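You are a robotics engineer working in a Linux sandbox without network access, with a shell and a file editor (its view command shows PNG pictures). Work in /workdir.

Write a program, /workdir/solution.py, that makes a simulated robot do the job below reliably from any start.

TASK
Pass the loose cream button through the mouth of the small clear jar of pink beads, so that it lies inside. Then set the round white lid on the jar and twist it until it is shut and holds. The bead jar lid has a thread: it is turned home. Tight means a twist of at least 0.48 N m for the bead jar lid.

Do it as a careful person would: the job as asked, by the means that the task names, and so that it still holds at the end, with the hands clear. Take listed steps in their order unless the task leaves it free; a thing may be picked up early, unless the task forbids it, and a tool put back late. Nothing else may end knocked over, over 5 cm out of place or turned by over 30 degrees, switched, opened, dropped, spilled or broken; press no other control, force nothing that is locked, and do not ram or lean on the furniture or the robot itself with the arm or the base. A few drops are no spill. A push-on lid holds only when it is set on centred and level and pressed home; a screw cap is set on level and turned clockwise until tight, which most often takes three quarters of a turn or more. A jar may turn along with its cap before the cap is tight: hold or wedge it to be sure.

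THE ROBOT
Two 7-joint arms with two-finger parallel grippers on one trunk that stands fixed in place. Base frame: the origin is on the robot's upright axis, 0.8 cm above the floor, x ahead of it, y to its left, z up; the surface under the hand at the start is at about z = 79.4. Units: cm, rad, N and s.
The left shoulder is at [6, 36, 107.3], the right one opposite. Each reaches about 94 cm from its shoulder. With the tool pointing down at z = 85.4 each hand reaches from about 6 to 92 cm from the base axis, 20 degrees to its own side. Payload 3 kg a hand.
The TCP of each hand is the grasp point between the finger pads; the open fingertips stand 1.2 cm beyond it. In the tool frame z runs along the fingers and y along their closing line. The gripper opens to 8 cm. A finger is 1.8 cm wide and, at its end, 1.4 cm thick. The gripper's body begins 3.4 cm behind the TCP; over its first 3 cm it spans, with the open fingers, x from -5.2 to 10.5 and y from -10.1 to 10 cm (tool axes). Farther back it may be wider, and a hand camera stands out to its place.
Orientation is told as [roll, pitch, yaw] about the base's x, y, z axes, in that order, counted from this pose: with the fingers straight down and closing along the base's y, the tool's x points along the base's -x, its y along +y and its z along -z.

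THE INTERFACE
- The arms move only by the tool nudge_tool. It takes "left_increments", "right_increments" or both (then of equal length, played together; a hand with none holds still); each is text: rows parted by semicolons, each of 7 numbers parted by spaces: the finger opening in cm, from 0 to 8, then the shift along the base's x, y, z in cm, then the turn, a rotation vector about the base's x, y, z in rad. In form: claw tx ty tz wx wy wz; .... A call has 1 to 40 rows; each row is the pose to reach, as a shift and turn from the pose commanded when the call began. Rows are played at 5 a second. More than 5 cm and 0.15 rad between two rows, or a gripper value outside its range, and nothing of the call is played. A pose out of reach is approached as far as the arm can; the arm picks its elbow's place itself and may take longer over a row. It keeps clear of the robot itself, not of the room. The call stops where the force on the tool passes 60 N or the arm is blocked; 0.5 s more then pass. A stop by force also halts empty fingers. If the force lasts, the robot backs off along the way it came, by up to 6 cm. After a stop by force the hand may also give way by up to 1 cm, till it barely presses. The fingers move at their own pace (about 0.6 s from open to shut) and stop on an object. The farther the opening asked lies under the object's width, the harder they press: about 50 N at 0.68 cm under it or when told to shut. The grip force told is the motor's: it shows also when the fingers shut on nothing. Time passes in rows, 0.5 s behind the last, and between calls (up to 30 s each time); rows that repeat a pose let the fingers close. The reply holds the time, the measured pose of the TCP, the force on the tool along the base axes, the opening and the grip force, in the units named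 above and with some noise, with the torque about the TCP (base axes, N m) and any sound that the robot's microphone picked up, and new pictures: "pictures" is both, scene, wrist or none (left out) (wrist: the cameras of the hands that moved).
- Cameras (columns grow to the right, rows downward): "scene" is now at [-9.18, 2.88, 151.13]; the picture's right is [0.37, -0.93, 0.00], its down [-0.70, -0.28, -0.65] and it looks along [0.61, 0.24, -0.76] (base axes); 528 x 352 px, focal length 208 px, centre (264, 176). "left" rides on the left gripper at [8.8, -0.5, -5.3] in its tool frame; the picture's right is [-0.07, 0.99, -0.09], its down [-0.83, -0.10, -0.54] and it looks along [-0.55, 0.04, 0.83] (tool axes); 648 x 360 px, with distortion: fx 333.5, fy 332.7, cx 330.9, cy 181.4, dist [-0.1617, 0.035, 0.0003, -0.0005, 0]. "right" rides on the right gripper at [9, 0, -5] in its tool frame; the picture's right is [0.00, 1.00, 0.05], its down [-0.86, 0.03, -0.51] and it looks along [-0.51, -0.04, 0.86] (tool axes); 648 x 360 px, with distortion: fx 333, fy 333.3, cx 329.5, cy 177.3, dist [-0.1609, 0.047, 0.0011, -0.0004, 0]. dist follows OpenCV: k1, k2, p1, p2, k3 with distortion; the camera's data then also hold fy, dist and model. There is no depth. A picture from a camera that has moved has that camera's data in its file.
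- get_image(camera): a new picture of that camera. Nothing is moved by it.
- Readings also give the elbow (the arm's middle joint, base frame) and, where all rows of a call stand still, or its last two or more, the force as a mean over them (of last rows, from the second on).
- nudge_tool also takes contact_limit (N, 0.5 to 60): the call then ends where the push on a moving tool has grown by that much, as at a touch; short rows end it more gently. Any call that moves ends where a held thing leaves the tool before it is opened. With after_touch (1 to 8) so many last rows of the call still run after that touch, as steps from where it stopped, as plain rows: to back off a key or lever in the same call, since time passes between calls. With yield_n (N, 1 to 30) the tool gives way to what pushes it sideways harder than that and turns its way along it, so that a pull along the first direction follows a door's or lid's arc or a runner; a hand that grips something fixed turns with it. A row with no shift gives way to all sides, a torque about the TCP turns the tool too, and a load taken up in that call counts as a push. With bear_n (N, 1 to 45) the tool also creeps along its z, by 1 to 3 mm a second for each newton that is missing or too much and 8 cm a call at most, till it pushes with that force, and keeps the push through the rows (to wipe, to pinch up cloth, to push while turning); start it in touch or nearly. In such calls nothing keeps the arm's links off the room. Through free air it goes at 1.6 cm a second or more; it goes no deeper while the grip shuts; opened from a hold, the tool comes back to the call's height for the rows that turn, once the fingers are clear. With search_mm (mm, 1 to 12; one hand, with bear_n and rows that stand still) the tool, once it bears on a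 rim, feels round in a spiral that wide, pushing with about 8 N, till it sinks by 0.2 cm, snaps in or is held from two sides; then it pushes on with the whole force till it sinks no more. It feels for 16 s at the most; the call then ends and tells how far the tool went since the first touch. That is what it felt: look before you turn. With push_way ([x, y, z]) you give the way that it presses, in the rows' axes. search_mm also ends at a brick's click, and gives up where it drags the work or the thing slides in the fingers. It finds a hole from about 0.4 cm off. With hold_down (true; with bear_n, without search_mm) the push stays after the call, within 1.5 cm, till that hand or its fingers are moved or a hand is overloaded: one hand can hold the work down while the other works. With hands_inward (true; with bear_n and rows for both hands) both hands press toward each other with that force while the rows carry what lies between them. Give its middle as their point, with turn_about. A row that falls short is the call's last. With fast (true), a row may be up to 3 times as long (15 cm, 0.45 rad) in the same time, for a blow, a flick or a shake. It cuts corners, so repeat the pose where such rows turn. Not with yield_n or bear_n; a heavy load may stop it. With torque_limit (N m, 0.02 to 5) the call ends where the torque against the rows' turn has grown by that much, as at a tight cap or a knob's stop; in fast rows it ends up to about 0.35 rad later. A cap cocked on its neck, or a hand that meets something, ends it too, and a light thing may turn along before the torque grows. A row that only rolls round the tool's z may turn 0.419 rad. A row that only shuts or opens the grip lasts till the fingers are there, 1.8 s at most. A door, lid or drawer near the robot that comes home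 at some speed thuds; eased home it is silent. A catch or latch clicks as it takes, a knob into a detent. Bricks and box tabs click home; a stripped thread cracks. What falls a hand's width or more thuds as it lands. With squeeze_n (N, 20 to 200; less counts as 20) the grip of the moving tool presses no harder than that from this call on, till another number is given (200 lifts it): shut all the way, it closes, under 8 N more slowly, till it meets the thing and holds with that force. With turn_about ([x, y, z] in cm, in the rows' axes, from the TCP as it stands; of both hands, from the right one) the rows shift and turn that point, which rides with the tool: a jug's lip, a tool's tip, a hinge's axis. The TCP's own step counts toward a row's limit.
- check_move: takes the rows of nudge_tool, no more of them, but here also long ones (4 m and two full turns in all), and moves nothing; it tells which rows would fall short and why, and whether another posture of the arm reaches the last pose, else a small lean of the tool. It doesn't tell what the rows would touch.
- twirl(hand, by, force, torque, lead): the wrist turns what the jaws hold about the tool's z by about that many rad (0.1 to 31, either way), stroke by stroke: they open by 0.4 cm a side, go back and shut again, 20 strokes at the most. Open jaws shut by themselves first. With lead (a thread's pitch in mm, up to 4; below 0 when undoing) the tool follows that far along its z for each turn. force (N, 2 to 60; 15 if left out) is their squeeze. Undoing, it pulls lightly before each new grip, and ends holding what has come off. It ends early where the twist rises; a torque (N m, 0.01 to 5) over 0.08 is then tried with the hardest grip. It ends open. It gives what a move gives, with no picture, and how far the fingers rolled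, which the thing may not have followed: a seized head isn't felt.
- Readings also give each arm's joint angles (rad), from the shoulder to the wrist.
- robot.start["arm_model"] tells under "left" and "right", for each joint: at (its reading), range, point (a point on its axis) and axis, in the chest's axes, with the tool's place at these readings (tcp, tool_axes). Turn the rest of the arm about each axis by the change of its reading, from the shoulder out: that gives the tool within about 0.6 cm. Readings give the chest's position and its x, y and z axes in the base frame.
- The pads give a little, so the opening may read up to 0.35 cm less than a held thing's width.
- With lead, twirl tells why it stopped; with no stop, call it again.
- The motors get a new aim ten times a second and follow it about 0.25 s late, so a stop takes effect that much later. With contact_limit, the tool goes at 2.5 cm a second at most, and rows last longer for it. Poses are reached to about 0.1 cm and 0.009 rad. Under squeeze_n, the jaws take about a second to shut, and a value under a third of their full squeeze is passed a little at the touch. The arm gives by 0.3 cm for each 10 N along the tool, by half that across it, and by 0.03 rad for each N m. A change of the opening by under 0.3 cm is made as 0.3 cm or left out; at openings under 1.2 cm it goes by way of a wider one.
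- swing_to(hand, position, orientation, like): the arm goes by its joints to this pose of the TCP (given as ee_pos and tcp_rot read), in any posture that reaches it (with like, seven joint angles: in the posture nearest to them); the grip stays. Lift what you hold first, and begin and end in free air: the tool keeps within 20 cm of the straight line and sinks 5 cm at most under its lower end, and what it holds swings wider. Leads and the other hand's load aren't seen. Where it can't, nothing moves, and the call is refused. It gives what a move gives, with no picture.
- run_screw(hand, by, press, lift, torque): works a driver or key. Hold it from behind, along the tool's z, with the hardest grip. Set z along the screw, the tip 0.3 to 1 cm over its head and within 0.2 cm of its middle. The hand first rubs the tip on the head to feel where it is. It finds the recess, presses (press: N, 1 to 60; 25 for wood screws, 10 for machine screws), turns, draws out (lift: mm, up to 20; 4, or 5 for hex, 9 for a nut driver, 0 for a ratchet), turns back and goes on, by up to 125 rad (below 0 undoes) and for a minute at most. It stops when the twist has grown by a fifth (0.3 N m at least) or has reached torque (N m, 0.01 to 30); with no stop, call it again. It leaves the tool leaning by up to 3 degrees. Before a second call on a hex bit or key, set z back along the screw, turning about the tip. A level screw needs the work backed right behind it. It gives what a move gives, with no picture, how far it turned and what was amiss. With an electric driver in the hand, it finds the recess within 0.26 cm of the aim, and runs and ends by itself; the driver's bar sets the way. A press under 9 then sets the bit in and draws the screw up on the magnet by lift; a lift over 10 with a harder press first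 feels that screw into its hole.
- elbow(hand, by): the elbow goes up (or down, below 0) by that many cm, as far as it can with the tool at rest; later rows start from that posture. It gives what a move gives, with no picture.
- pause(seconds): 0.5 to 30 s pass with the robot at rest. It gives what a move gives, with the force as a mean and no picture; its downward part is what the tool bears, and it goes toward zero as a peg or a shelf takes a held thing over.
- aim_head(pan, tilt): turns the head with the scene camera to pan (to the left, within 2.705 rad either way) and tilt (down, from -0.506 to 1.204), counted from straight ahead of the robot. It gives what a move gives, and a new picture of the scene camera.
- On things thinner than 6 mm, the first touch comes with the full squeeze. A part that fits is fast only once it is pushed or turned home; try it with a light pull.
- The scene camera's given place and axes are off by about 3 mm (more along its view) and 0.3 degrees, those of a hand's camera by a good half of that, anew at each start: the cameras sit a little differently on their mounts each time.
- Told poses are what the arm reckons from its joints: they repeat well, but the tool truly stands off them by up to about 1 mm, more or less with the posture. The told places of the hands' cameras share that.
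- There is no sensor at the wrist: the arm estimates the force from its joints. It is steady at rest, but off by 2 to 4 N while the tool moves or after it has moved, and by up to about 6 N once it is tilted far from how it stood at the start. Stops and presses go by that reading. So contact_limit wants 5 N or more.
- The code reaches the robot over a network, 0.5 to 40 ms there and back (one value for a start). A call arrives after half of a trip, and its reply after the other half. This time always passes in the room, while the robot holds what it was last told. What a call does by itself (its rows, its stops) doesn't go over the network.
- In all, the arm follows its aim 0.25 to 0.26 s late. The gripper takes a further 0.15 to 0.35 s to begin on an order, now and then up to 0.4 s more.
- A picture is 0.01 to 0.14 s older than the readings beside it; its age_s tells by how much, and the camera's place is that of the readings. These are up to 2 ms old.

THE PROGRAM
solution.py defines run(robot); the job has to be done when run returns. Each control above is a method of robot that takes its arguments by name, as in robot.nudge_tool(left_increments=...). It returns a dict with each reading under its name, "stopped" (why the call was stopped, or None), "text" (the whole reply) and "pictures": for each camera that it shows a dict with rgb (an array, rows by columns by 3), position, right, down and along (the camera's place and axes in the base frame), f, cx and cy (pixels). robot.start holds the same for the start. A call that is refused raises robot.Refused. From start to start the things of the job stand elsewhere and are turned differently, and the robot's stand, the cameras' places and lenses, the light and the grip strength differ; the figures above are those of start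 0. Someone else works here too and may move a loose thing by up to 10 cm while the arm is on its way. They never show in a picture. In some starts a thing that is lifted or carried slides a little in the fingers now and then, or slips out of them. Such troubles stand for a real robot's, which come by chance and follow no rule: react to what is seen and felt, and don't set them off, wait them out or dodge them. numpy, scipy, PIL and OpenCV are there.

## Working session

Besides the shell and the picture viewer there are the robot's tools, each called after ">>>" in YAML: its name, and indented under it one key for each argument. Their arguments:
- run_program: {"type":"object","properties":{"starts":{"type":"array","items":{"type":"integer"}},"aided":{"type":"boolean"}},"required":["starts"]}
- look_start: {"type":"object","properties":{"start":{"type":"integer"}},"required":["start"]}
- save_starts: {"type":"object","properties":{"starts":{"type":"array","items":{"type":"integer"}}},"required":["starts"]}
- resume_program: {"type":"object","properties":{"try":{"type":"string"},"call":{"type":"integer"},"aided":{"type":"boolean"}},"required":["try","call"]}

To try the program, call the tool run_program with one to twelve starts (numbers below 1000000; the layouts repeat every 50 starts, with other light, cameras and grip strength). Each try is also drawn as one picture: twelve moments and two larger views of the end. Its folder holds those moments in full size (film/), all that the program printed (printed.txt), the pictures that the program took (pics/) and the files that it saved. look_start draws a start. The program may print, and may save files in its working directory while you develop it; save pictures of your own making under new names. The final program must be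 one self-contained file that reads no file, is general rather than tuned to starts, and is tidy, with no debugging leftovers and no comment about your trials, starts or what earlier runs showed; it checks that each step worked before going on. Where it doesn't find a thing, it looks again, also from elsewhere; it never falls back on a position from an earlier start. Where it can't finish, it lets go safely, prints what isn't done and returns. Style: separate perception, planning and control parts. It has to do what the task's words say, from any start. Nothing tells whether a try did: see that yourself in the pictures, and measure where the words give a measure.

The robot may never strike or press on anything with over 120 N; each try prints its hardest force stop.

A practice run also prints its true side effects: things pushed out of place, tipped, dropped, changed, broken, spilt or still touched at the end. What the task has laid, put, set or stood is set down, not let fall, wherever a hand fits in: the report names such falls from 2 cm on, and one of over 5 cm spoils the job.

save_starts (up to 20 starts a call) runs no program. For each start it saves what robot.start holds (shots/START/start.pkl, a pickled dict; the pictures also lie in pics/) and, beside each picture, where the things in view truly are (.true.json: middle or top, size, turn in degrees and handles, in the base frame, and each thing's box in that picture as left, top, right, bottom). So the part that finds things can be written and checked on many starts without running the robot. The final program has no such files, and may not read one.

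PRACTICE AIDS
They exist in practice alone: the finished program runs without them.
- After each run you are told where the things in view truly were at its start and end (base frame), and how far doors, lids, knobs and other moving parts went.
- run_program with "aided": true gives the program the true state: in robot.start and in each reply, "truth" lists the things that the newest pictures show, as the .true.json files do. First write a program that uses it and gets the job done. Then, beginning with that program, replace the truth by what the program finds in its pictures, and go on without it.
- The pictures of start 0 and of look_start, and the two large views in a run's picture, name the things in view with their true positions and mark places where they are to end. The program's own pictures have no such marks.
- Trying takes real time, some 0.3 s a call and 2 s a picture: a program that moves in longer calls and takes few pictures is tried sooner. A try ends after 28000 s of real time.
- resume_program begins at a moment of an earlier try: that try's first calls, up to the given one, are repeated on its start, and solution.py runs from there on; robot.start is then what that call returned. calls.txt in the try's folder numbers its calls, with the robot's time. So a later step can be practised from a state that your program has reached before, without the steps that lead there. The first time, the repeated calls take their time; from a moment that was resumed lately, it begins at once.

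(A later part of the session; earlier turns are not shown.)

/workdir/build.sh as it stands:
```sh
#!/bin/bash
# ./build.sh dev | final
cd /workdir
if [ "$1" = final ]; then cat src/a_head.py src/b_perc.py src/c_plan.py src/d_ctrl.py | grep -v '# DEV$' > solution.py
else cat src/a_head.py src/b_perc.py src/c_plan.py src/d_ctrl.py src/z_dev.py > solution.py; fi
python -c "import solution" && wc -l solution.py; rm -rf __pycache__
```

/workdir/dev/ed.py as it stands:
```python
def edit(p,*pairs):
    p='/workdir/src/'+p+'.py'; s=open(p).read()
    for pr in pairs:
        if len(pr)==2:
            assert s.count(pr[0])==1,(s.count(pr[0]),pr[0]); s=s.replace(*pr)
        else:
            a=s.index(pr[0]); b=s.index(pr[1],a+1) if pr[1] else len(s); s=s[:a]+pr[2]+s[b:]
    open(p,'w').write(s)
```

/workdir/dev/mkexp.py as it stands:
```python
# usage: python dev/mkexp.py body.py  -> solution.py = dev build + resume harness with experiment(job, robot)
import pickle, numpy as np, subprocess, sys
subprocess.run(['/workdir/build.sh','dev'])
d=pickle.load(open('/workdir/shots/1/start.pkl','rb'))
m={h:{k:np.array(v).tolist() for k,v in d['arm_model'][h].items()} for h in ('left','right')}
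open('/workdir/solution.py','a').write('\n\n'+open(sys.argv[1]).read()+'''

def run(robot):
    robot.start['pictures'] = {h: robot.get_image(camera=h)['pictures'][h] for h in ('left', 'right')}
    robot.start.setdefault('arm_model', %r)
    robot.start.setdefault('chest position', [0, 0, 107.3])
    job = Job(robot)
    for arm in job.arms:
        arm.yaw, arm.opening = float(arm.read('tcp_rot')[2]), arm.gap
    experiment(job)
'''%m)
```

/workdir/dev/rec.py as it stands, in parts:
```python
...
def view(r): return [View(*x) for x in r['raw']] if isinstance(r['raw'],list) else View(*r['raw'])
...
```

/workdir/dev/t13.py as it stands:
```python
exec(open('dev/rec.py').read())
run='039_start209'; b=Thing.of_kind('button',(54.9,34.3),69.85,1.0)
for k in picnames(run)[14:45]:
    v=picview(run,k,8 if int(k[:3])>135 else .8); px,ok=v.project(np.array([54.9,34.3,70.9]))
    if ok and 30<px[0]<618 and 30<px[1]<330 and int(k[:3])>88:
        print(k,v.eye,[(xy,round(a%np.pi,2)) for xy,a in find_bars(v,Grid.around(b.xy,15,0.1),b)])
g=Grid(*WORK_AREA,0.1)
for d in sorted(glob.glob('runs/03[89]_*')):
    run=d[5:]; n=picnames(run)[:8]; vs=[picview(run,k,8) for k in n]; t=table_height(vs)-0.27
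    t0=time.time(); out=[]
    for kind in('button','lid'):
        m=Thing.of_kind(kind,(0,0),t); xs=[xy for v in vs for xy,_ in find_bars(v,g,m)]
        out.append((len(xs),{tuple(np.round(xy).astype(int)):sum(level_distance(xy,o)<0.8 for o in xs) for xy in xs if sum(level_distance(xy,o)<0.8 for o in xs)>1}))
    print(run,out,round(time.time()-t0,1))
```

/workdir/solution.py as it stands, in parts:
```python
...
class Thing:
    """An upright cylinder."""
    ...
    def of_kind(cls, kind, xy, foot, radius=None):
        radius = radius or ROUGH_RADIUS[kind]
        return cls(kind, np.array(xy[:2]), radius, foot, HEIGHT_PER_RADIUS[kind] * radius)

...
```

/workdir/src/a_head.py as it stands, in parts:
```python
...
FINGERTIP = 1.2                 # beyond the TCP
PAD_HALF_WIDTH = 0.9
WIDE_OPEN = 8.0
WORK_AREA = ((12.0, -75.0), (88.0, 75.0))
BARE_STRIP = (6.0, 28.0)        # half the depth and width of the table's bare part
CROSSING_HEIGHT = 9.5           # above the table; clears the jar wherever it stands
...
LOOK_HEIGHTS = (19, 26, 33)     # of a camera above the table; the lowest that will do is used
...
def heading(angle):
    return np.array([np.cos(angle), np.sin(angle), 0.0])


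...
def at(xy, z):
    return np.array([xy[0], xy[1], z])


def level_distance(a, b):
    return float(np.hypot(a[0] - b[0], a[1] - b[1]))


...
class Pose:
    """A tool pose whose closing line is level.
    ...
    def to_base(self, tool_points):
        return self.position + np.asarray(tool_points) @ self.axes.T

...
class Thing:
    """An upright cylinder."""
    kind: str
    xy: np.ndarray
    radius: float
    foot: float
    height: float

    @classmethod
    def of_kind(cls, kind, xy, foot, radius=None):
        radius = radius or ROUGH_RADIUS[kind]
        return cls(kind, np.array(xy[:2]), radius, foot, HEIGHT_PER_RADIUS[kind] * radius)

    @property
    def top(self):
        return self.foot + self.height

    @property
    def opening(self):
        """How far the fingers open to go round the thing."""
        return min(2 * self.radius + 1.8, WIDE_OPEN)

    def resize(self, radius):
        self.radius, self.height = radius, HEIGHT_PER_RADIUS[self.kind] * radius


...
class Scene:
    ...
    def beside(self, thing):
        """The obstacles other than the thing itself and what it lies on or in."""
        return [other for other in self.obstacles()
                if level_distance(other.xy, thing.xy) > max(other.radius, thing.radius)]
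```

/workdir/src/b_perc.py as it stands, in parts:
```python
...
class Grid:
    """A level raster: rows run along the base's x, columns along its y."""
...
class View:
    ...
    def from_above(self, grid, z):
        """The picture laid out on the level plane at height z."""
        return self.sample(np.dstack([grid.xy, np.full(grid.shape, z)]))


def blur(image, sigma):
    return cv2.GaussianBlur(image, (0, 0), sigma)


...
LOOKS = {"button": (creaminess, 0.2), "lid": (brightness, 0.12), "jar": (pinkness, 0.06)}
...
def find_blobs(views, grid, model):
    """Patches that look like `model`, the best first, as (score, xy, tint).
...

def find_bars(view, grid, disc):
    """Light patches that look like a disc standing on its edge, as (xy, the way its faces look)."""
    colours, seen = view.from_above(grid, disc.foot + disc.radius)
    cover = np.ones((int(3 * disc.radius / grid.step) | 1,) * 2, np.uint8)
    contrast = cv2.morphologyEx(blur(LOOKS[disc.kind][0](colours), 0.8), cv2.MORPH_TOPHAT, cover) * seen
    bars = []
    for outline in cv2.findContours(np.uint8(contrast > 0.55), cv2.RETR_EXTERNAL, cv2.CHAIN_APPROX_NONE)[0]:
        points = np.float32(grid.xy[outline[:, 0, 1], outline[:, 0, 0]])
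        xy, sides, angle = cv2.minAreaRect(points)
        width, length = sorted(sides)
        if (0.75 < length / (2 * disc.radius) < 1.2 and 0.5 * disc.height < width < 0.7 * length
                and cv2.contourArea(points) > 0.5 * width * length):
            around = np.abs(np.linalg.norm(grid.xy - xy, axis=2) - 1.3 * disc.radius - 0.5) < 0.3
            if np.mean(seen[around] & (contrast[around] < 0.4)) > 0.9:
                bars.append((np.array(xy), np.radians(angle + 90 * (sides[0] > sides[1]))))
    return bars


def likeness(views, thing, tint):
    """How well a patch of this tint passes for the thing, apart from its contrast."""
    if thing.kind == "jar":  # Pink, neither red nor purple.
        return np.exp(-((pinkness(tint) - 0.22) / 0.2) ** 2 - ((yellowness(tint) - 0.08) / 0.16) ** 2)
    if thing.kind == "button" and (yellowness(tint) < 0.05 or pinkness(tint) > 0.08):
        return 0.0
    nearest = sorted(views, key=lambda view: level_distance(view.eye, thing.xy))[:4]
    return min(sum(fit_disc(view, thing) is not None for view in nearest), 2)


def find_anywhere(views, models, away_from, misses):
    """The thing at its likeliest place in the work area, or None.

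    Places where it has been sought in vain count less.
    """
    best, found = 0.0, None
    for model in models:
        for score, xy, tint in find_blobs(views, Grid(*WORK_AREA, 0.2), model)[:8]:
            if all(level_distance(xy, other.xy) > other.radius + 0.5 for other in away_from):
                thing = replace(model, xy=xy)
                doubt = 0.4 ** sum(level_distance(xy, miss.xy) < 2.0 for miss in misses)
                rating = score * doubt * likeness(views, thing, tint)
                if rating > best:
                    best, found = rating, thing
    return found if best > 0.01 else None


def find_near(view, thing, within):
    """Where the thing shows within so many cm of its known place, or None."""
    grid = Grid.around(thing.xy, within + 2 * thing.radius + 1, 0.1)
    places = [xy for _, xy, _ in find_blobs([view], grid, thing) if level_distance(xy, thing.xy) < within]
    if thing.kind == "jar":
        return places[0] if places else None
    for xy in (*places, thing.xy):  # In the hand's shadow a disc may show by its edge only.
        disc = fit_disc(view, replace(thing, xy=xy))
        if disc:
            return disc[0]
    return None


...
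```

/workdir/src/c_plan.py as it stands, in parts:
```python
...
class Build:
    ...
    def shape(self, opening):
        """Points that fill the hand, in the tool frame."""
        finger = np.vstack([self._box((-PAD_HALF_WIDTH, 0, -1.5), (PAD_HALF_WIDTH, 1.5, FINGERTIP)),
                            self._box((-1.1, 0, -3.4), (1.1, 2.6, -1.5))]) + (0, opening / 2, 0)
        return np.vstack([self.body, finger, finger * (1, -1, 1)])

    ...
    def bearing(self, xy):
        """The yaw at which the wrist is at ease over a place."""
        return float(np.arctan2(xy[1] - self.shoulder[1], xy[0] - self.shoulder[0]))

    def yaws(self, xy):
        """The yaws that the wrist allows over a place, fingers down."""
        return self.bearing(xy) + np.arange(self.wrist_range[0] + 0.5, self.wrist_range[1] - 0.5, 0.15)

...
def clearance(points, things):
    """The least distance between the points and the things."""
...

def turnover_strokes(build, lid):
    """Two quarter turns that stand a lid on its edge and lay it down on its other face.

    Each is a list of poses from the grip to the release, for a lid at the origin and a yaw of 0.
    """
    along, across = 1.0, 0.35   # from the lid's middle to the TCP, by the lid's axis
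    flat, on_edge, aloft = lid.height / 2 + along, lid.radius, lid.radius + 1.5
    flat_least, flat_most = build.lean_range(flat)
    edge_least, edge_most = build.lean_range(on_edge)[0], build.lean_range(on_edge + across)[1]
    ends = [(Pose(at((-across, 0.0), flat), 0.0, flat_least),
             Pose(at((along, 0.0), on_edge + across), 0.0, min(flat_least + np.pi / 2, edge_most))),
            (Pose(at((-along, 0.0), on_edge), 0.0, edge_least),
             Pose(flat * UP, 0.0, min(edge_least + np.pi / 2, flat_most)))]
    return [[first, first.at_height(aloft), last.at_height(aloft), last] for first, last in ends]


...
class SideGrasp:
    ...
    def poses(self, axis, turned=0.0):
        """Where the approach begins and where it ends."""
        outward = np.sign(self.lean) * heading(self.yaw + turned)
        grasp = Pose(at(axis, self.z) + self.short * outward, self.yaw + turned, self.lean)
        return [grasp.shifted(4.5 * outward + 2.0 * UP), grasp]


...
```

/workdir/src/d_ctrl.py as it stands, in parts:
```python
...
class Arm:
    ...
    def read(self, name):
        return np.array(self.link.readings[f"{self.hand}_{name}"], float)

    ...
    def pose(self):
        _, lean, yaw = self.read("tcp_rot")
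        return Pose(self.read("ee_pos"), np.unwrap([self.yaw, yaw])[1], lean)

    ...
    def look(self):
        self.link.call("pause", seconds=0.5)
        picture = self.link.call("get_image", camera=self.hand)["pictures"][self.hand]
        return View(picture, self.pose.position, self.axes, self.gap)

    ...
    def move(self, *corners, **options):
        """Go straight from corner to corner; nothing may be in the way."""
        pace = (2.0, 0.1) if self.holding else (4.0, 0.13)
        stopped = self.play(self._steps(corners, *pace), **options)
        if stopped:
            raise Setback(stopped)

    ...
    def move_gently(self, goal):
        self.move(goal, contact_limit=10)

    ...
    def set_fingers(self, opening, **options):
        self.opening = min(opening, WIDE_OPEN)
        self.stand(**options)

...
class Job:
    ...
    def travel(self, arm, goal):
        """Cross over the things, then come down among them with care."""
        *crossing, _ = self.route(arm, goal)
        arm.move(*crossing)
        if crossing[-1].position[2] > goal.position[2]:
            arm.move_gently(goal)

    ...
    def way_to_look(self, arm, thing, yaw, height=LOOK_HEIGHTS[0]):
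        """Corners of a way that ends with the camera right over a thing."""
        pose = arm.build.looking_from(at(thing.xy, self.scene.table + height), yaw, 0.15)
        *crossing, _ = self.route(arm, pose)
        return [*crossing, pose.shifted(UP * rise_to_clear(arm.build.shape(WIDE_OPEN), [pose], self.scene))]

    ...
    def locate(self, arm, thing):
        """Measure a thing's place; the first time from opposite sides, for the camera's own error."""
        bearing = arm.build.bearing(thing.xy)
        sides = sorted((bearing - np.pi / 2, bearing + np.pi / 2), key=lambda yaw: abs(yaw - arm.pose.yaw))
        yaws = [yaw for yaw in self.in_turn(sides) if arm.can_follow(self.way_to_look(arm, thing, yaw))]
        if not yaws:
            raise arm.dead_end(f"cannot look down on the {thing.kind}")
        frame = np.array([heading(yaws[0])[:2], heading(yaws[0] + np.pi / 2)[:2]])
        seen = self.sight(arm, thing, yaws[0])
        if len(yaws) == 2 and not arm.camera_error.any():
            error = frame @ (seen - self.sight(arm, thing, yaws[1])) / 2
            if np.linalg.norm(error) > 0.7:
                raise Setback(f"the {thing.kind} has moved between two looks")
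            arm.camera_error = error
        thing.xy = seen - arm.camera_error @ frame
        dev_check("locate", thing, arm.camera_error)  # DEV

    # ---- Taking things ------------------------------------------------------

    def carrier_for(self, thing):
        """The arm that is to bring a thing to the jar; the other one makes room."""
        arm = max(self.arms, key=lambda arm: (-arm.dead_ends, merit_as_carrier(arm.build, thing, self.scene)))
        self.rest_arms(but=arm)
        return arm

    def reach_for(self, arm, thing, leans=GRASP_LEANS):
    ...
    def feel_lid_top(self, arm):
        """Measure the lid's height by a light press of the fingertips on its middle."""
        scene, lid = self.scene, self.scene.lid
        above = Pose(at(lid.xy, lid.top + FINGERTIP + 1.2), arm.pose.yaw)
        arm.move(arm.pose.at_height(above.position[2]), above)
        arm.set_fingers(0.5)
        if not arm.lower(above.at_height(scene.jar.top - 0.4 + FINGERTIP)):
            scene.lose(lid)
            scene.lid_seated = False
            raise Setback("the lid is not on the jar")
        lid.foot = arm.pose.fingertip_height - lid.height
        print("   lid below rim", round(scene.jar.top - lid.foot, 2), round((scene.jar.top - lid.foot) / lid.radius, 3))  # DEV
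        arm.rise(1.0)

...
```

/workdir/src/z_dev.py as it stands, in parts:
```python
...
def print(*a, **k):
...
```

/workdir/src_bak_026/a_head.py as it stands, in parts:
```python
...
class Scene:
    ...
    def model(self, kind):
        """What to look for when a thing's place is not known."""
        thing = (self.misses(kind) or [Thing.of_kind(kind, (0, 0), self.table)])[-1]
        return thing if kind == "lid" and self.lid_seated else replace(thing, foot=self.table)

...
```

```bash
cd /workdir && python - <<'EOF'
exec(open('/workdir/dev/ed.py').read())
edit('b_perc',('def find_bars(','def likeness(','''def find_on_edge(view, grid, disc):
    """Light bars that look like a disc standing on its edge, as (xy, the way its faces look)."""
    colours, seen = view.from_above(grid, disc.foot + disc.radius)
    values = blur(LOOKS[disc.kind][0](colours), 0.8)
    cover = np.ones((int(3 * disc.radius / grid.step) | 1,) * 2, np.uint8)
    light = seen & (cv2.morphologyEx(values, cv2.MORPH_TOPHAT, cover) > 0.5)
    bars = []
    for outline in cv2.findContours(np.uint8(light), cv2.RETR_EXTERNAL, cv2.CHAIN_APPROX_NONE)[0]:
        cells = outline[:, 0, 1], outline[:, 0, 0]
        xy, sides, angle = cv2.minAreaRect(np.float32(grid.xy[cells]))
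        width, length = sorted(sides)
        if 0.75 < length / (2 * disc.radius) < 1.2 and 0.5 * disc.height < width < 0.7 * length:
            around = np.abs(np.linalg.norm(grid.xy - xy, axis=2) - 1.3 * disc.radius - 0.5) < 0.3
            if np.mean(seen[around] & (values[around] < values[cells].mean() - 0.1)) > 0.95:
                bars.append((np.array(xy), np.radians(angle + 90 * (sides[0] > sides[1]))))
    return bars


'''))
EOF
sed -i 's/find_bars/find_on_edge/g' dev/t13.py && python dev/t13.py
```

```text
124_left [55.26 28.43 89.24] [(array([54.86, 34.76]), 0.85)]
127_left [55.37 28.42 95.87] [(array([54.84, 34.72]), 1.03)]
130_left [ 55.36  28.47 102.85] [(array([54.8 , 34.65]), 1.11)]
144_left [ 35.96  46.91 116.92] [(array([54.66, 34.08]), 1.06)]
150_left [ 35.97  20.17 117.03] [(array([54.81, 34.51]), 0.88)]
154_right [ 35.99 -10.01 116.96] [(array([55.1 , 35.57]), 1.42)]
160_left [ 54.01   7.09 117.  ] [(array([54.86, 34.68]), 0.69)]
164_left [ 54.04  34.77 117.  ] [(array([54.63, 34.26]), 1.11)]
186_left [ 26.87  37.03 113.92] [(array([54.8 , 34.24]), 1.25)]
190_right [ 27.03 -20.09 113.92] [(array([55.34, 35.88]), 1.72)]
193_left [ 27.02   9.99 114.  ] []
199_left [ 44.93  -2.99 114.  ] []
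206_left [ 45.02  24.87 113.99] [(array([54.81, 34.42]), 0.9)]
038_start200 [(1, {}), (2, {})] 3.3
038_start201 [(1, {}), (2, {})] 4.0
038_start202 [(0, {}), (2, {})] 3.2
038_start203 [(1, {}), (2, {})] 3.8
038_start204 [(1, {}), (0, {})] 3.0
038_start206 [(0, {}), (1, {})] 3.4
038_start207 [(0, {}), (0, {})] 3.1
038_start209 [(1, {}), (1, {})] 4.0
038_start213 [(1, {}), (0, {})] 3.6
038_start217 [(1, {}), (2, {})] 3.4
039_start209 [(1, {}), (1, {})] 3.6
039_start213 [(2, {}), (0, {})] 3.5
039_start218 [(2, {}), (3, {})] 3.9
039_start219 [(2, {}), (2, {})] 3.5
039_start220 [(0, {}), (1, {})] 3.1
039_start222 [(2, {}), (0, {})] 4.0
039_start225 [(1, {}), (2, {})] 3.7
039_start227 [(2, {}), (1, {})] 3.5
039_start230 [(1, {}), (1, {})] 3.0
039_start233 [(1, {}), (1, {})] 3.5
```

```bash
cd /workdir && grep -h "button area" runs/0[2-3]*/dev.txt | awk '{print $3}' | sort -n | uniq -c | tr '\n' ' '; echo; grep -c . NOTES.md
```

```text
     23 0.0       2 0.01       1 0.02       1 0.03       1 0.15       1 0.86       1 0.88       4 0.89       3 0.91       3 0.92       3 0.93       6 0.94       7 0.95       5 0.96       3 0.97       2 0.98       4 0.99       4 1.0       3 1.01       1 1.02       1 1.03       2 1.04       1 1.05       2 1.06       1 1.1 
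41
```

```bash
cd /workdir && python - <<'EOF'
exec(open('/workdir/dev/ed.py').read())
edit('a_head',('''    foot: float
    height: float

''','''    foot: float
    height: float
    on_edge: bool = False   # a disc that has fallen may come to stand so

'''))
edit('b_perc',('def find_anywhere(','def find_near(','''def candidates(views, model):
    """All that passes for `model` in the work area, as (rating, thing)."""
    for score, xy, tint in find_blobs(views, Grid(*WORK_AREA, 0.2), model)[:8]:
        thing = replace(model, xy=xy)
        yield score * likeness(views, thing, tint), thing
    if model.kind != "jar":
        places = np.array([xy for view in views for xy, _ in find_on_edge(view, Grid(*WORK_AREA, 0.1), model)])
        for xy in places:
            agreeing = places[np.linalg.norm(places - xy, axis=1) < 0.8]
            yield 0.1 * (len(agreeing) - 1), replace(model, xy=agreeing.mean(0), on_edge=True)


def find_anywhere(views, models, away_from, misses):
    """The thing at its likeliest place in the work area, or None.

    Places where it has been sought in vain count less.
    """
    best, found = 0.01, None
    for rating, thing in chain(*(candidates(views, model) for model in models)):
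        rating *= 0.4 ** sum(level_distance(thing.xy, miss.xy) < 2.0 for miss in misses)
        if rating > 0.01: print("   candidate", thing.kind, thing.xy, round(rating, 2), thing.on_edge)  # DEV
        if rating > best and all(level_distance(thing.xy, other.xy) > other.radius + 0.5 for other in away_from):
            best, found = rating, thing
    return found


'''))
edit('c_plan',('def turnover_strokes(','''def tipping_push(build, disc, facing, scene):
    """First and last pose of a push that lays down a disc which stands on its edge."""
    spot = at(disc.xy, disc.foot + 1.4 * disc.radius + FINGERTIP)
    square_on = [yaw for yaw in build.yaws(disc.xy) if abs(np.sin(2 * (yaw - facing))) < 0.16]
    pushes = [[Pose(spot + way * along * heading(facing), yaw) for along in (-3.2, 0.5 * disc.radius)]
              for yaw, way in product(square_on, (1, -1))]

    def merit(poses):
        room = clearance(np.vstack([pose.to_base(build.shape(NEARLY_SHUT)) for pose in poses]), scene.beside(disc))
        return min(room, 3.0) - 0.2 * abs(poses[0].yaw - build.bearing(disc.xy))

    return max(pushes, key=merit)


def turnover_strokes('''))
edit('a_head',('WIDE_OPEN = 8.0\n','WIDE_OPEN = 8.0\nNEARLY_SHUT = 0.5\n'))
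edit('d_ctrl',('        arm.set_fingers(0.5)\n','        arm.set_fingers(NEARLY_SHUT)\n'),
('''        frame = np.array([heading(yaws[0])[:2]''','''        if thing.on_edge:
            self.tip_over(arm, thing, yaws[0])
        frame = np.array([heading(yaws[0])[:2]'''),
('''    # ---- Taking things''','''    def tip_over(self, arm, disc, yaw):
        """Lay down the button or the lid, if a close look bears out that it stands on its edge."""
        arm.move(*self.way_to_look(arm, disc, yaw, LOOK_HEIGHTS[1]))
        bars = find_on_edge(arm.look(), Grid.around(disc.xy, 2 * disc.radius + 3.0, 0.1), disc)
        disc.on_edge = False
        if bars:
            disc.xy, facing = bars[0]
            first, last = tipping_push(arm.build, disc, facing, self.scene)
            print("   !! tip over", disc.xy, round(facing, 2), first)  # DEV
            arm.set_fingers(NEARLY_SHUT)
            self.travel(arm, first)
            arm.move_gently(last)

    # ---- Taking things'''))
EOF
cat dev/e1.py; cat > dev/e2.py <<'EOF'
def experiment(job):
    job.run()
EOF
python dev/mkexp.py dev/e2.py; sed -n 80,92p runs/039_start209/calls.txt | cut -c1-150
```

```text
def experiment(job):
    arm = job.arms[1]; arm.opening = 0
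    def say(t):
        c = np.array(DEV_TRUTH['bead jar lid']['centre'])
        print(t, job.link.readings['clock'], arm.gap, arm.read('grasp_force'), arm.pose.position, 'in hand', (c - arm.pose.position) @ arm.axes, DEV_TRUTH['bead jar lid']['foot_top_z'])
    arm.look(); say('start')
    top = arm.pose.at_height(80.4)
    for p in arm._steps([top, replace(top, position=np.array([63., -25, 80.4]))], 2.0, 0.1):
        s = arm.play([p]); say('step')
        if s: print('stopped', s); break
1646 solution.py
80 109.4 s nudge_tool
81 109.4 s check_move
82 109.4 s check_move
83 112.7 s nudge_tool
84 113.8 s nudge_tool
85 114.9 s nudge_tool
86 116.4 s nudge_tool
87 117.5 s nudge_tool
88 117.5 s check_move
89 117.6 s check_move
90 119.7 s nudge_tool
91 120.7 s pause
92 120.7 s get_image
```

>>> resume_program:
  try: "039_start209"
  call: 87
  aided: true

```text
start 209: the program ran to its end; ended at 1038 s after 664 calls; force stops 0; side effects: none; picture: runs/040_start209/film.png
truly, at the start (base frame, cm): button middle [59.7, 35.4, 70.0], turned -92.0 degrees; bead jar top [53.9, 1.4, 70.3], turned -145.0 degrees; bead jar middle [53.9, 1.4, 72.9], turned -145.0 degrees; bead jar lid middle [53.4, -11.4, 70.4], turned -86.0 degrees; round greeting stamp middle [78.0, -34.6, 70.6], turned 96.0 degrees; stamp positioner lid middle [77.8, -36.1, 70.9], turned to -0.0 degrees (shut 0.0, open 174.0); stamp positioner middle [78.5, -36.0, 70.4], turned -84.0 degrees; tumbler middle [49.0, 53.0, 74.5], turned -179.0 degrees; garden stamp case middle [72.1, 41.6, 70.4], turned -83.0 degrees; grid paper pad middle [79.8, 5.6, 70.3], turned -84.0 degrees; month stamp case spine middle [87.9, -2.2, 71.1], turned to -0.0 degrees (shut 0.0, open 90.0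); garden stamp case spine middle [71.2, 48.7, 70.2], turned to 90.0 degrees (shut 0.0, open 90.0); red ink pad lid middle [76.0, -50.9, 71.3], turned to -0.0 degrees (shut 0.0, open 118.0)
truly, at the end (base frame, cm): button middle [54.9, 34.3, 70.9], turned 153.0 degrees; bead jar top [53.9, 1.4, 70.3], turned -145.0 degrees; bead jar middle [53.9, 1.4, 72.9], turned -145.0 degrees
truly, parts that move: stamp positioner lid turns from 0 (shut) to 174 (open) degrees: -0 at the start, -0 to -0 on the way, -0 at the end; month stamp case spine turns from 0 (shut) to 90 (open) degrees: -0 at the start, -0 to -0 on the way, -0 at the end; garden stamp case spine turns from 0 (shut) to 90 (open) degrees: 90 at the start, 90 to 90 on the way, 90 at the end; red ink pad lid turns from 0 (shut) to 118 (open) degrees: -0 at the start, -0 to -0 on the way, -0 at the end; tea stamp case lid turns from 0 (shut) to 90 (open) degrees: -0 at the start, -0 to -0 on the way, -0 at the end; tea stamp case sleeve turns from 0 (shut) to 5 (open) degrees: -0 at the start, -0 to -0 on the way, -0 at the end; tea stamp case spine turns from 0 (shut) to 90 (open) degrees: -0 at the start, -0 to -0 on the way, -0 at the end; month stamp case sleeve turns from 0 (shut) to 5 (open) degrees: 0 at the start, 0 to 0 on the way, 0 at the end
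Setback in putting the button into the jar: the button is no longer where it was
Setback in putting the button into the jar: the button is no longer where it was
Setback in putting the button into the jar: the button is no longer where it was
Setback in putting the button into the jar: the button is no longer where it was
Setback in putting the button into the jar: the button is nowhere to be seen
Setback in putting the button into the jar: the button is nowhere to be seen
Setback in putting the button into the jar: the button is no longer where it was
Setback in putting the button into the jar: the button is nowhere to be seen
Setback in putting the button into the jar: the button is nowhere to be seen
Setback in putting the button into the jar: the button is no longer where it was
Setback in putting the button into the jar: the button is nowhere to be seen
Setback in putting the button into the jar: the button is nowhere to be seen
Setback in putting the button into the jar: the button is nowhere to be seen
Setback in putting the button into the jar: the button is nowhere to be seen
Setback in putting the button into the jar: the button is nowhere to be seen
Setback in putting the button into the jar: the button is nowhere to be seen
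Setback in putting the button into the jar: the button is nowhere to be seen
Setback in putting the button into the jar: the button is nowhere to be seen
Setback in putting the button into the jar: the button is nowhere to be seen
Setback in putting the button into the jar: the button is nowhere to be seen
Not done: putting the button into the jar, setting the lid on the jar, turning the lid home, tightening the lid
```

```bash
cd /workdir && head -50 runs/040_start209/dev.txt | cut -c1-220; ls runs/040_start209/pics | head -40 | tr '\n' ' '
```

```text
   candidate jar [53.86  1.43] 0.21 False
   candidate jar [ 84.25 -50.47] 0.03 False
   candidate lid [ 52.91 -11.25] 2.25 False
   candidate button [54.97 34.59] 0.58 False
   candidate button [54.41 34.2 ] 0.2 True
   candidate button [54.41 34.2 ] 0.2 True
   candidate button [54.41 34.2 ] 0.2 True
   survey 70.67 [('button', array([54.97, 34.59])), ('lid', array([ 52.91, -11.25])), ('jar', array([53.86,  1.43])), ('glass', array([48.8, 52.8]))]
   mouth 0.35 [0.07 0.18]
   mouth 0.37 [0.02 0.16]
   locate jar err [-0.03 -0.07] dia 5.3 [4.8, 4.8, 6.1] z 70.67 77.35 [69.9, 76.0] [-0.18 -0.03]
   check: left hand would fall short: row 7, 8, 9 (row 7: joint 5, 6 at its end (1 is at the shoulder); short by 1.0 cm and 0.838 rad; another posture of the arm reaches 
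Setback in putting the button into the jar: the button is no longer where it was
   candidate button [54.96 34.59] 0.21 False
   candidate button [54.57 34.24] 0.12 True
   candidate button [54.68 34.33] 0.16 True
   candidate button [54.68 34.33] 0.16 True
   candidate button [54.68 34.33] 0.16 True
   candidate button [54.75 34.33] 0.12 True
   survey 70.67 [('button', array([54.96, 34.59])), ('lid', array([ 52.91, -11.25])), ('jar', array([53.87,  1.33])), ('glass', array([48.8, 52.8])), ('glass', array([ 72.8, -49.4])), ('glass', array([ 75. , -56.4]))]
   mouth 0.37 [0.05 0.2 ]
   locate jar err [-0.04 -0.04] dia 5.3 [4.8, 4.8, 6.1] z 70.67 77.35 [69.9, 76.0] [-0.18 -0.03]
Setback in putting the button into the jar: the button is no longer where it was
   candidate button [54.95 34.53] 0.05 False
   candidate button [54.53 34.3 ] 0.03 True
   candidate button [54.53 34.3 ] 0.03 True
   candidate button [54.53 34.3 ] 0.03 True
   survey 70.67 [('button', array([54.95, 34.53])), ('lid', array([ 52.91, -11.25])), ('jar', array([53.86,  1.36])), ('glass', array([49., 53.]))]
   mouth 0.4 [-0.05  0.14]
   locate jar err [-0.03 -0.12] dia 5.3 [4.8, 4.8, 6.1] z 70.67 77.35 [69.9, 76.0] [-0.18 -0.03]
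   check: left hand would fall short: row 7, 8, 9 (row 7: joint 5, 6 at its end (1 is at the shoulder); short by 1.0 cm and 0.838 rad; another posture of the arm reaches 
Setback in putting the button into the jar: the button is no longer where it was
   candidate button [54.92 34.46] 0.04 False
   candidate button [54.54 34.27] 0.03 True
   candidate button [54.54 34.27] 0.03 True
   candidate button [54.54 34.27] 0.03 True
   candidate button [54.54 34.27] 0.03 True
   candidate button [54.54 34.27] 0.03 True
   survey 70.67 [('button', array([54.92, 34.46])), ('lid', array([ 52.91, -11.25])), ('jar', array([53.87,  1.28])), ('glass', array([48.8, 52.8])), ('glass', array([ 74.4, -57.6]))]
   mouth 0.34 [0.04 0.14]
   locate jar err [-0.07 -0.09] dia 5.3 [4.8, 4.8, 6.1] z 70.67 77.35 [69.9, 76.0] [-0.18 -0.03]
Setback in putting the button into the jar: the button is no longer where it was
Setback in putting the button into the jar: the button is nowhere to be seen
Setback in putting the button into the jar: the button is nowhere to be seen
   candidate button [54.95 34.52] 0.02 False
   survey 70.67 [('button', array([54.95, 34.52])), ('lid', array([ 52.91, -11.25])), ('jar', array([53.83,  1.31])), ('glass', array([48.8, 52.8])), ('glass', array([ 74.4, -57.8]))]
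   mouth 0.4 [-0.02  0.15]
   locate jar err [-0.03 -0.09] dia 5.3 [4.8, 4.8, 6.1] z 70.67 77.35 [69.9, 76.0] [-0.18 -0.03]
   check: left hand would fall short: row 7, 8, 9 (row 7: joint 5, 6 at its end (1 is at the shoulder); short by 1.0 cm and 0.838 rad; another posture of the arm reaches 
Setback in putting the button into the jar: the button is no longer where it was
105_left.json 105_left.png 106_right.json 106_right.png 112_left.json 112_left.png 116_right.json 116_right.png 119_left.json 119_left.png 123_right.json 123_right.png 126_right.json 126_right.png 129_left.json 129_left.png 133_left.json 133_left.png 136_right.json 136_right.png 144_left.json 144_left.png 149_left.json 149_left.png 154_left.json 154_left.png 158_left.json 158_left.png 161_left.json 161_left.png 166_left.json 166_left.png 170_right.json 170_right.png 173_left.json 173_left.png 176_right.json 176_right.png 180_right.json 180_right.png 
```

```bash
cd /workdir && sed -i 's/yield 0.1 \* (len(agreeing) - 1)/yield 0.5 * (len(agreeing) - 1)/' src/b_perc.py && python dev/mkexp.py dev/e2.py && echo "ATTEMPTS = 5" >> solution.py
```

```text
1646 solution.py
```

>>> resume_program:
  try: "039_start209"
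  call: 87
  aided: true

```text
start 209: the program ran to its end; ended at 497 s after 256 calls; force stops 0; side effects: none; picture: runs/041_start209/film.png
truly, at the start (base frame, cm): button middle [59.7, 35.4, 70.0], turned -92.0 degrees; bead jar top [53.9, 1.4, 70.3], turned -145.0 degrees; bead jar middle [53.9, 1.4, 72.9], turned -145.0 degrees; bead jar lid middle [53.4, -11.4, 70.4], turned -86.0 degrees; round greeting stamp middle [78.0, -34.6, 70.6], turned 96.0 degrees; stamp positioner lid middle [77.8, -36.1, 70.9], turned to -0.0 degrees (shut 0.0, open 174.0); stamp positioner middle [78.5, -36.0, 70.4], turned -84.0 degrees; tumbler middle [49.0, 53.0, 74.5], turned -179.0 degrees; garden stamp case middle [72.1, 41.6, 70.4], turned -83.0 degrees; grid paper pad middle [79.8, 5.6, 70.3], turned -84.0 degrees; month stamp case spine middle [87.9, -2.2, 71.1], turned to -0.0 degrees (shut 0.0, open 90.0); garden stamp case spine middle [71.2, 48.7, 70.2], turned to 90.0 degrees (shut 0.0, open 90.0); red ink pad lid middle [76.0, -50.9, 71.3], turned to -0.0 degrees (shut 0.0, open 118.0)
truly, at the end (base frame, cm): button middle [54.9, 34.3, 70.9], turned 153.0 degrees; bead jar top [53.9, 1.4, 70.3], turned -145.0 degrees; bead jar middle [53.9, 1.4, 72.9], turned -145.0 degrees
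truly, parts that move: stamp positioner lid turns from 0 (shut) to 174 (open) degrees: -0 at the start, -0 to -0 on the way, -0 at the end; month stamp case spine turns from 0 (shut) to 90 (open) degrees: -0 at the start, -0 to -0 on the way, -0 at the end; garden stamp case spine turns from 0 (shut) to 90 (open) degrees: 90 at the start, 90 to 90 on the way, 90 at the end; red ink pad lid turns from 0 (shut) to 118 (open) degrees: -0 at the start, -0 to -0 on the way, -0 at the end; tea stamp case spine turns from 0 (shut) to 90 (open) degrees: -0 at the start, -0 to -0 on the way, -0 at the end; garden stamp case sleeve turns from 0 (shut) to 5 (open) degrees: -0 at the start, -0 to -0 on the way, -0 at the end; tea stamp case sleeve turns from 0 (shut) to 5 (open) degrees: -0 at the start, -0 to -0 on the way, -0 at the end; tea stamp case lid turns from 0 (shut) to 90 (open) degrees: -0 at the start, -0 to -0 on the way, -0 at the end
   !! tip over [54.82 34.5 ] 1.11 Pose(position=array([53.39, 31.64, 73.4 ]), yaw=-0.47818367813709317, lean=0.0)
Setback in putting the button into the jar: the button is no longer where it was
   !! tip over [54.83 34.1 ] 1.11 Pose(position=array([53.4 , 31.24, 73.4 ]), yaw=-0.48631732024547575, lean=0.0)
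Setback in putting the button into the jar: the button is no longer where it was
   !! tip over [54.82 34.51] 1.11 Pose(position=array([53.39, 31.65, 73.4 ]), yaw=-0.4780378443672457, lean=0.0)
Setback in putting the button into the jar: the button is no longer where it was
Setback in putting the button into the jar: the button is no longer where it was
   !! tip over [54.86 34.07] 1.11 Pose(position=array([53.43, 31.2 , 73.4 ]), yaw=-0.48707633115635757, lean=0.0)
Setback in putting the button into the jar: the button is no longer where it was
Not done: putting the button into the jar, setting the lid on the jar, turning the lid home, tightening the lid
```

```bash
cd /workdir && sed -i 's/disc.foot + 1.4 \* disc.radius + FINGERTIP/disc.foot + 1.2 * disc.radius + FINGERTIP/' src/c_plan.py && cat > dev/e2.py <<'EOF'
def experiment(job):
    job.scene.table = 69.87
    job.run()
EOF
python dev/mkexp.py dev/e2.py && echo "ATTEMPTS = 5" >> solution.py
```

```text
1646 solution.py
```

>>> resume_program:
  try: "039_start209"
  call: 87
  aided: true

```text
start 209: the program ran to its end; ended at 476 s after 244 calls; force stops 0; side effects: none; picture: runs/042_start209/film.png
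truly, at the start (base frame, cm): button middle [59.7, 35.4, 70.0], turned -92.0 degrees; bead jar top [53.9, 1.4, 70.3], turned -145.0 degrees; bead jar middle [53.9, 1.4, 72.9], turned -145.0 degrees; bead jar lid middle [53.4, -11.4, 70.4], turned -86.0 degrees; round greeting stamp middle [78.0, -34.6, 70.6], turned 96.0 degrees; stamp positioner lid middle [77.8, -36.1, 70.9], turned to -0.0 degrees (shut 0.0, open 174.0); stamp positioner middle [78.5, -36.0, 70.4], turned -84.0 degrees; tumbler middle [49.0, 53.0, 74.5], turned -179.0 degrees; garden stamp case middle [72.1, 41.6, 70.4], turned -83.0 degrees; grid paper pad middle [79.8, 5.6, 70.3], turned -84.0 degrees; month stamp case spine middle [87.9, -2.2, 71.1], turned to -0.0 degrees (shut 0.0, open 90.0); garden stamp case spine middle [71.2, 48.7, 70.2], turned to 90.0 degrees (shut 0.0, open 90.0); red ink pad lid middle [76.0, -50.9, 71.3], turned to -0.0 degrees (shut 0.0, open 118.0)
truly, at the end (base frame, cm): button middle [54.1, 1.5, 72.8], turned -82.0 degrees; bead jar top [54.1, 1.5, 70.3], turned -148.0 degrees; bead jar middle [54.1, 1.5, 72.9], turned -148.0 degrees
truly, parts that move: stamp positioner lid turns from 0 (shut) to 174 (open) degrees: -0 at the start, -0 to -0 on the way, -0 at the end; month stamp case spine turns from 0 (shut) to 90 (open) degrees: -0 at the start, -0 to -0 on the way, -0 at the end; garden stamp case spine turns from 0 (shut) to 90 (open) degrees: 90 at the start, 90 to 90 on the way, 90 at the end; red ink pad lid turns from 0 (shut) to 118 (open) degrees: -0 at the start, -0 to -0 on the way, -0 at the end; tea stamp case spine turns from 0 (shut) to 90 (open) degrees: -0 at the start, -0 to -0 on the way, -0 at the end; garden stamp case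 sleeve turns from 0 (shut) to 5 (open) degrees: -0 at the start, -0 to -0 on the way, -0 at the end; tea stamp case sleeve turns from 0 (shut) to 5 (open) degrees: -0 at the start, -0 to -0 on the way, -0 at the end; tea stamp case lid turns from 0 (shut) to 90 (open) degrees: -0 at the start, -0 to -0 on the way, -0 at the end
   !! tip over [54.83 34.51] 1.11 Pose(position=array([53.4 , 31.65, 72.39]), yaw=-0.4779573682223862, lean=0.0)
The lid is tightened with 0.77 N m.
The job is done.
```

```bash
cd /workdir && sed -n 432,442p runs/035_start135/calls.txt; grep -E "^(43[0-9]|440) " runs/035_start135/log.txt | cut -c1-330; grep -m2 "rim jar\|survey" runs/035_start135/dev.txt | cut -c1-250
```

```text
432 605.5 s nudge_tool
433 606.6 s nudge_tool
434 609.6 s nudge_tool
435 611.2 s nudge_tool
436 612.3 s nudge_tool
437 613.6 s nudge_tool
438 614.9 s nudge_tool
439 618.0 s nudge_tool
440 620.1 s nudge_tool
441 623.8 s nudge_tool
442 624.9 s nudge_tool
430 599.3 nudge r 1 [ 6.62  0.01  0.04 -2.31 -0.   -0.01 -0.  ] {'contact_limit': 10} -> [57.82 -9.61 71.28] [-0.01 -0.5  -1.58] [-0.7  2.7  1.8] 6.58 [ 1.39  1.2  -0.88  1.75  0.59  0.92  1.88]  [[57.9, -9.6, 70.3], [49.3, 8.3, 72.6], [48.9, 8.4, 72.7]] 
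431 601.4 nudge r 3 [0. 0. 0. 0. 0. 0. 0.] {'squeeze_n': 25} -> [57.82 -9.57 71.23] [-0.   -0.5  -1.58] [-0.5  0.8  0.5] 4.73 [ 1.39  1.2  -0.88  1.75  0.59  0.92  1.89]  [[57.8, -9.7, 70.3], [49.3, 8.3, 72.6], [48.9, 8.4, 72.7]] 
432 605.5 nudge r 18 [ 0.    0.03 -1.05  2.37  1.53 -0.01  0.  ]  -> [ 57.82 -10.59  73.64] [ 0.01  1.03 -1.57] [-2.3  0.5 -2.6] 4.73 [ 0.51  0.8  -0.28  2.    1.71  1.15  0.44]  [[57.9, -9.7, 73.6], [49.2, 8.3, 72.6], [48.9, 8.4, 72.7]] 
433 606.6 nudge r 3 [0. 0. 0. 0. 0. 0. 0.]  -> [ 57.82 -10.59  73.65] [ 0.01  1.03 -1.57] [-1.8  1.5 -3.1] 4.73 [ 0.51  0.8  -0.28  2.    1.71  1.15  0.44]  [[57.9, -9.7, 73.6], [49.2, 8.3, 72.6], [48.9, 8.4, 72.7]] 
434 609.6 nudge r 15 [ 0.    0.03 -0.03 -2.15 -0.    0.    0.01] {'contact_limit': 7.0} -> [ 57.87 -10.7   72.19] [ 0.01  1.03 -1.56] [-1.8 -1.3 -1.5] 4.73 [ 0.49  0.84 -0.27  1.97  1.71  1.15  0.42] stopped in row 13 (right hand): the force on the tool changed by as much as was asked; the commanded pose now lies on the row's li
435 611.2 nudge r 3 [4.78 0.   0.   0.   0.   0.   0.  ]  -> [ 57.84 -10.61  72.18] [ 0.01  1.03 -1.56] [-1.6 -0.5 -0.8] 4.82 [ 0.5   0.84 -0.27  1.97  1.72  1.15  0.42]  [[57.9, -9.8, 72.1], [49.2, 8.3, 72.6], [48.9, 8.4, 72.7]] 
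436 612.3 nudge r 3 [5.13 0.   0.   0.   0.   0.   0.  ]  -> [ 57.84 -10.61  72.18] [ 0.01  1.03 -1.56] [-1.7 -0.6 -0.8] 5.12 [ 0.5   0.84 -0.27  1.97  1.72  1.15  0.42]  [[58.0, -9.8, 72.1], [49.2, 8.3, 72.6], [48.9, 8.4, 72.7]] 
437 613.6 nudge r 3 [5.53 0.   0.   0.   0.   0.   0.  ]  -> [ 57.84 -10.61  72.18] [ 0.01  1.03 -1.56] [-1.7 -0.6 -0.8] 5.52 [ 0.5   0.84 -0.27  1.97  1.72  1.15  0.42]  [[58.0, -9.8, 72.1], [49.2, 8.3, 72.6], [48.9, 8.4, 72.7]] 
438 614.9 nudge r 3 [6.62 0.   0.   0.   0.   0.   0.  ]  -> [ 57.84 -10.61  72.18] [ 0.01  1.03 -1.56] [-1.7 -0.6 -0.9] 6.64 [ 0.5   0.84 -0.27  1.97  1.72  1.15  0.42]  [[58.0, -9.8, 72.1], [49.2, 8.3, 72.6], [48.9, 8.4, 72.7]] 
439 618.0 nudge r 13 [ 6.62  0.01  1.99 -0.08 -1.6  -0.   -0.01] {'contact_limit': 10} -> [57.91 -8.67 72.17] [ 0.01 -0.57 -1.58] [0.8 1.6 0.6] 6.64 [ 1.4   1.22 -0.89  1.71  0.51  0.98  1.96]  [[58.0, -9.8, 72.1], [49.3, 8.3, 72.6], [48.9, 8.4, 72.7]] 
440 620.1 nudge r 3 [0. 0. 0. 0. 0. 0. 0.] {'squeeze_n': 25} -> [57.93 -8.65 72.15] [ 0.01 -0.57 -1.58] [-0.5  2.7  1.9] 4.76 [ 1.4   1.22 -0.89  1.7   0.51  0.98  1.96]  [[57.9, -9.8, 72.1], [49.3, 8.3, 72.6], [48.9, 8.4, 72.7]] 
   survey 70.09 [('button', array([61.94, 27.9 ])), ('lid', array([62.6, -4.9])), ('jar', array([48.87,  8.22])), ('glass', array([55.4, 44.6])), ('glass', array([ 75.2, -55.6]))]
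   rim jar err [-0.03 -0.02] dia 5.3 [4.8, 4.8, 6.1] z 69.69 76.37 [69.7, 75.8] 69.69002267829623
```

```bash
cd /workdir && cat > dev/e3.py <<'EOF'
def experiment(job):
    job.scene.table = 69.69
    job.scene.lost.append(Thing.of_kind('lid', (62.0, -4.0), 69.69, 2.43))
    job.scene.middle = np.array([57.5, 10.0])
    job.put_button_in = lambda: None
    job.run()
EOF
python dev/mkexp.py dev/e3.py && echo "ATTEMPTS = 8" >> solution.py
```

```text
1646 solution.py
```

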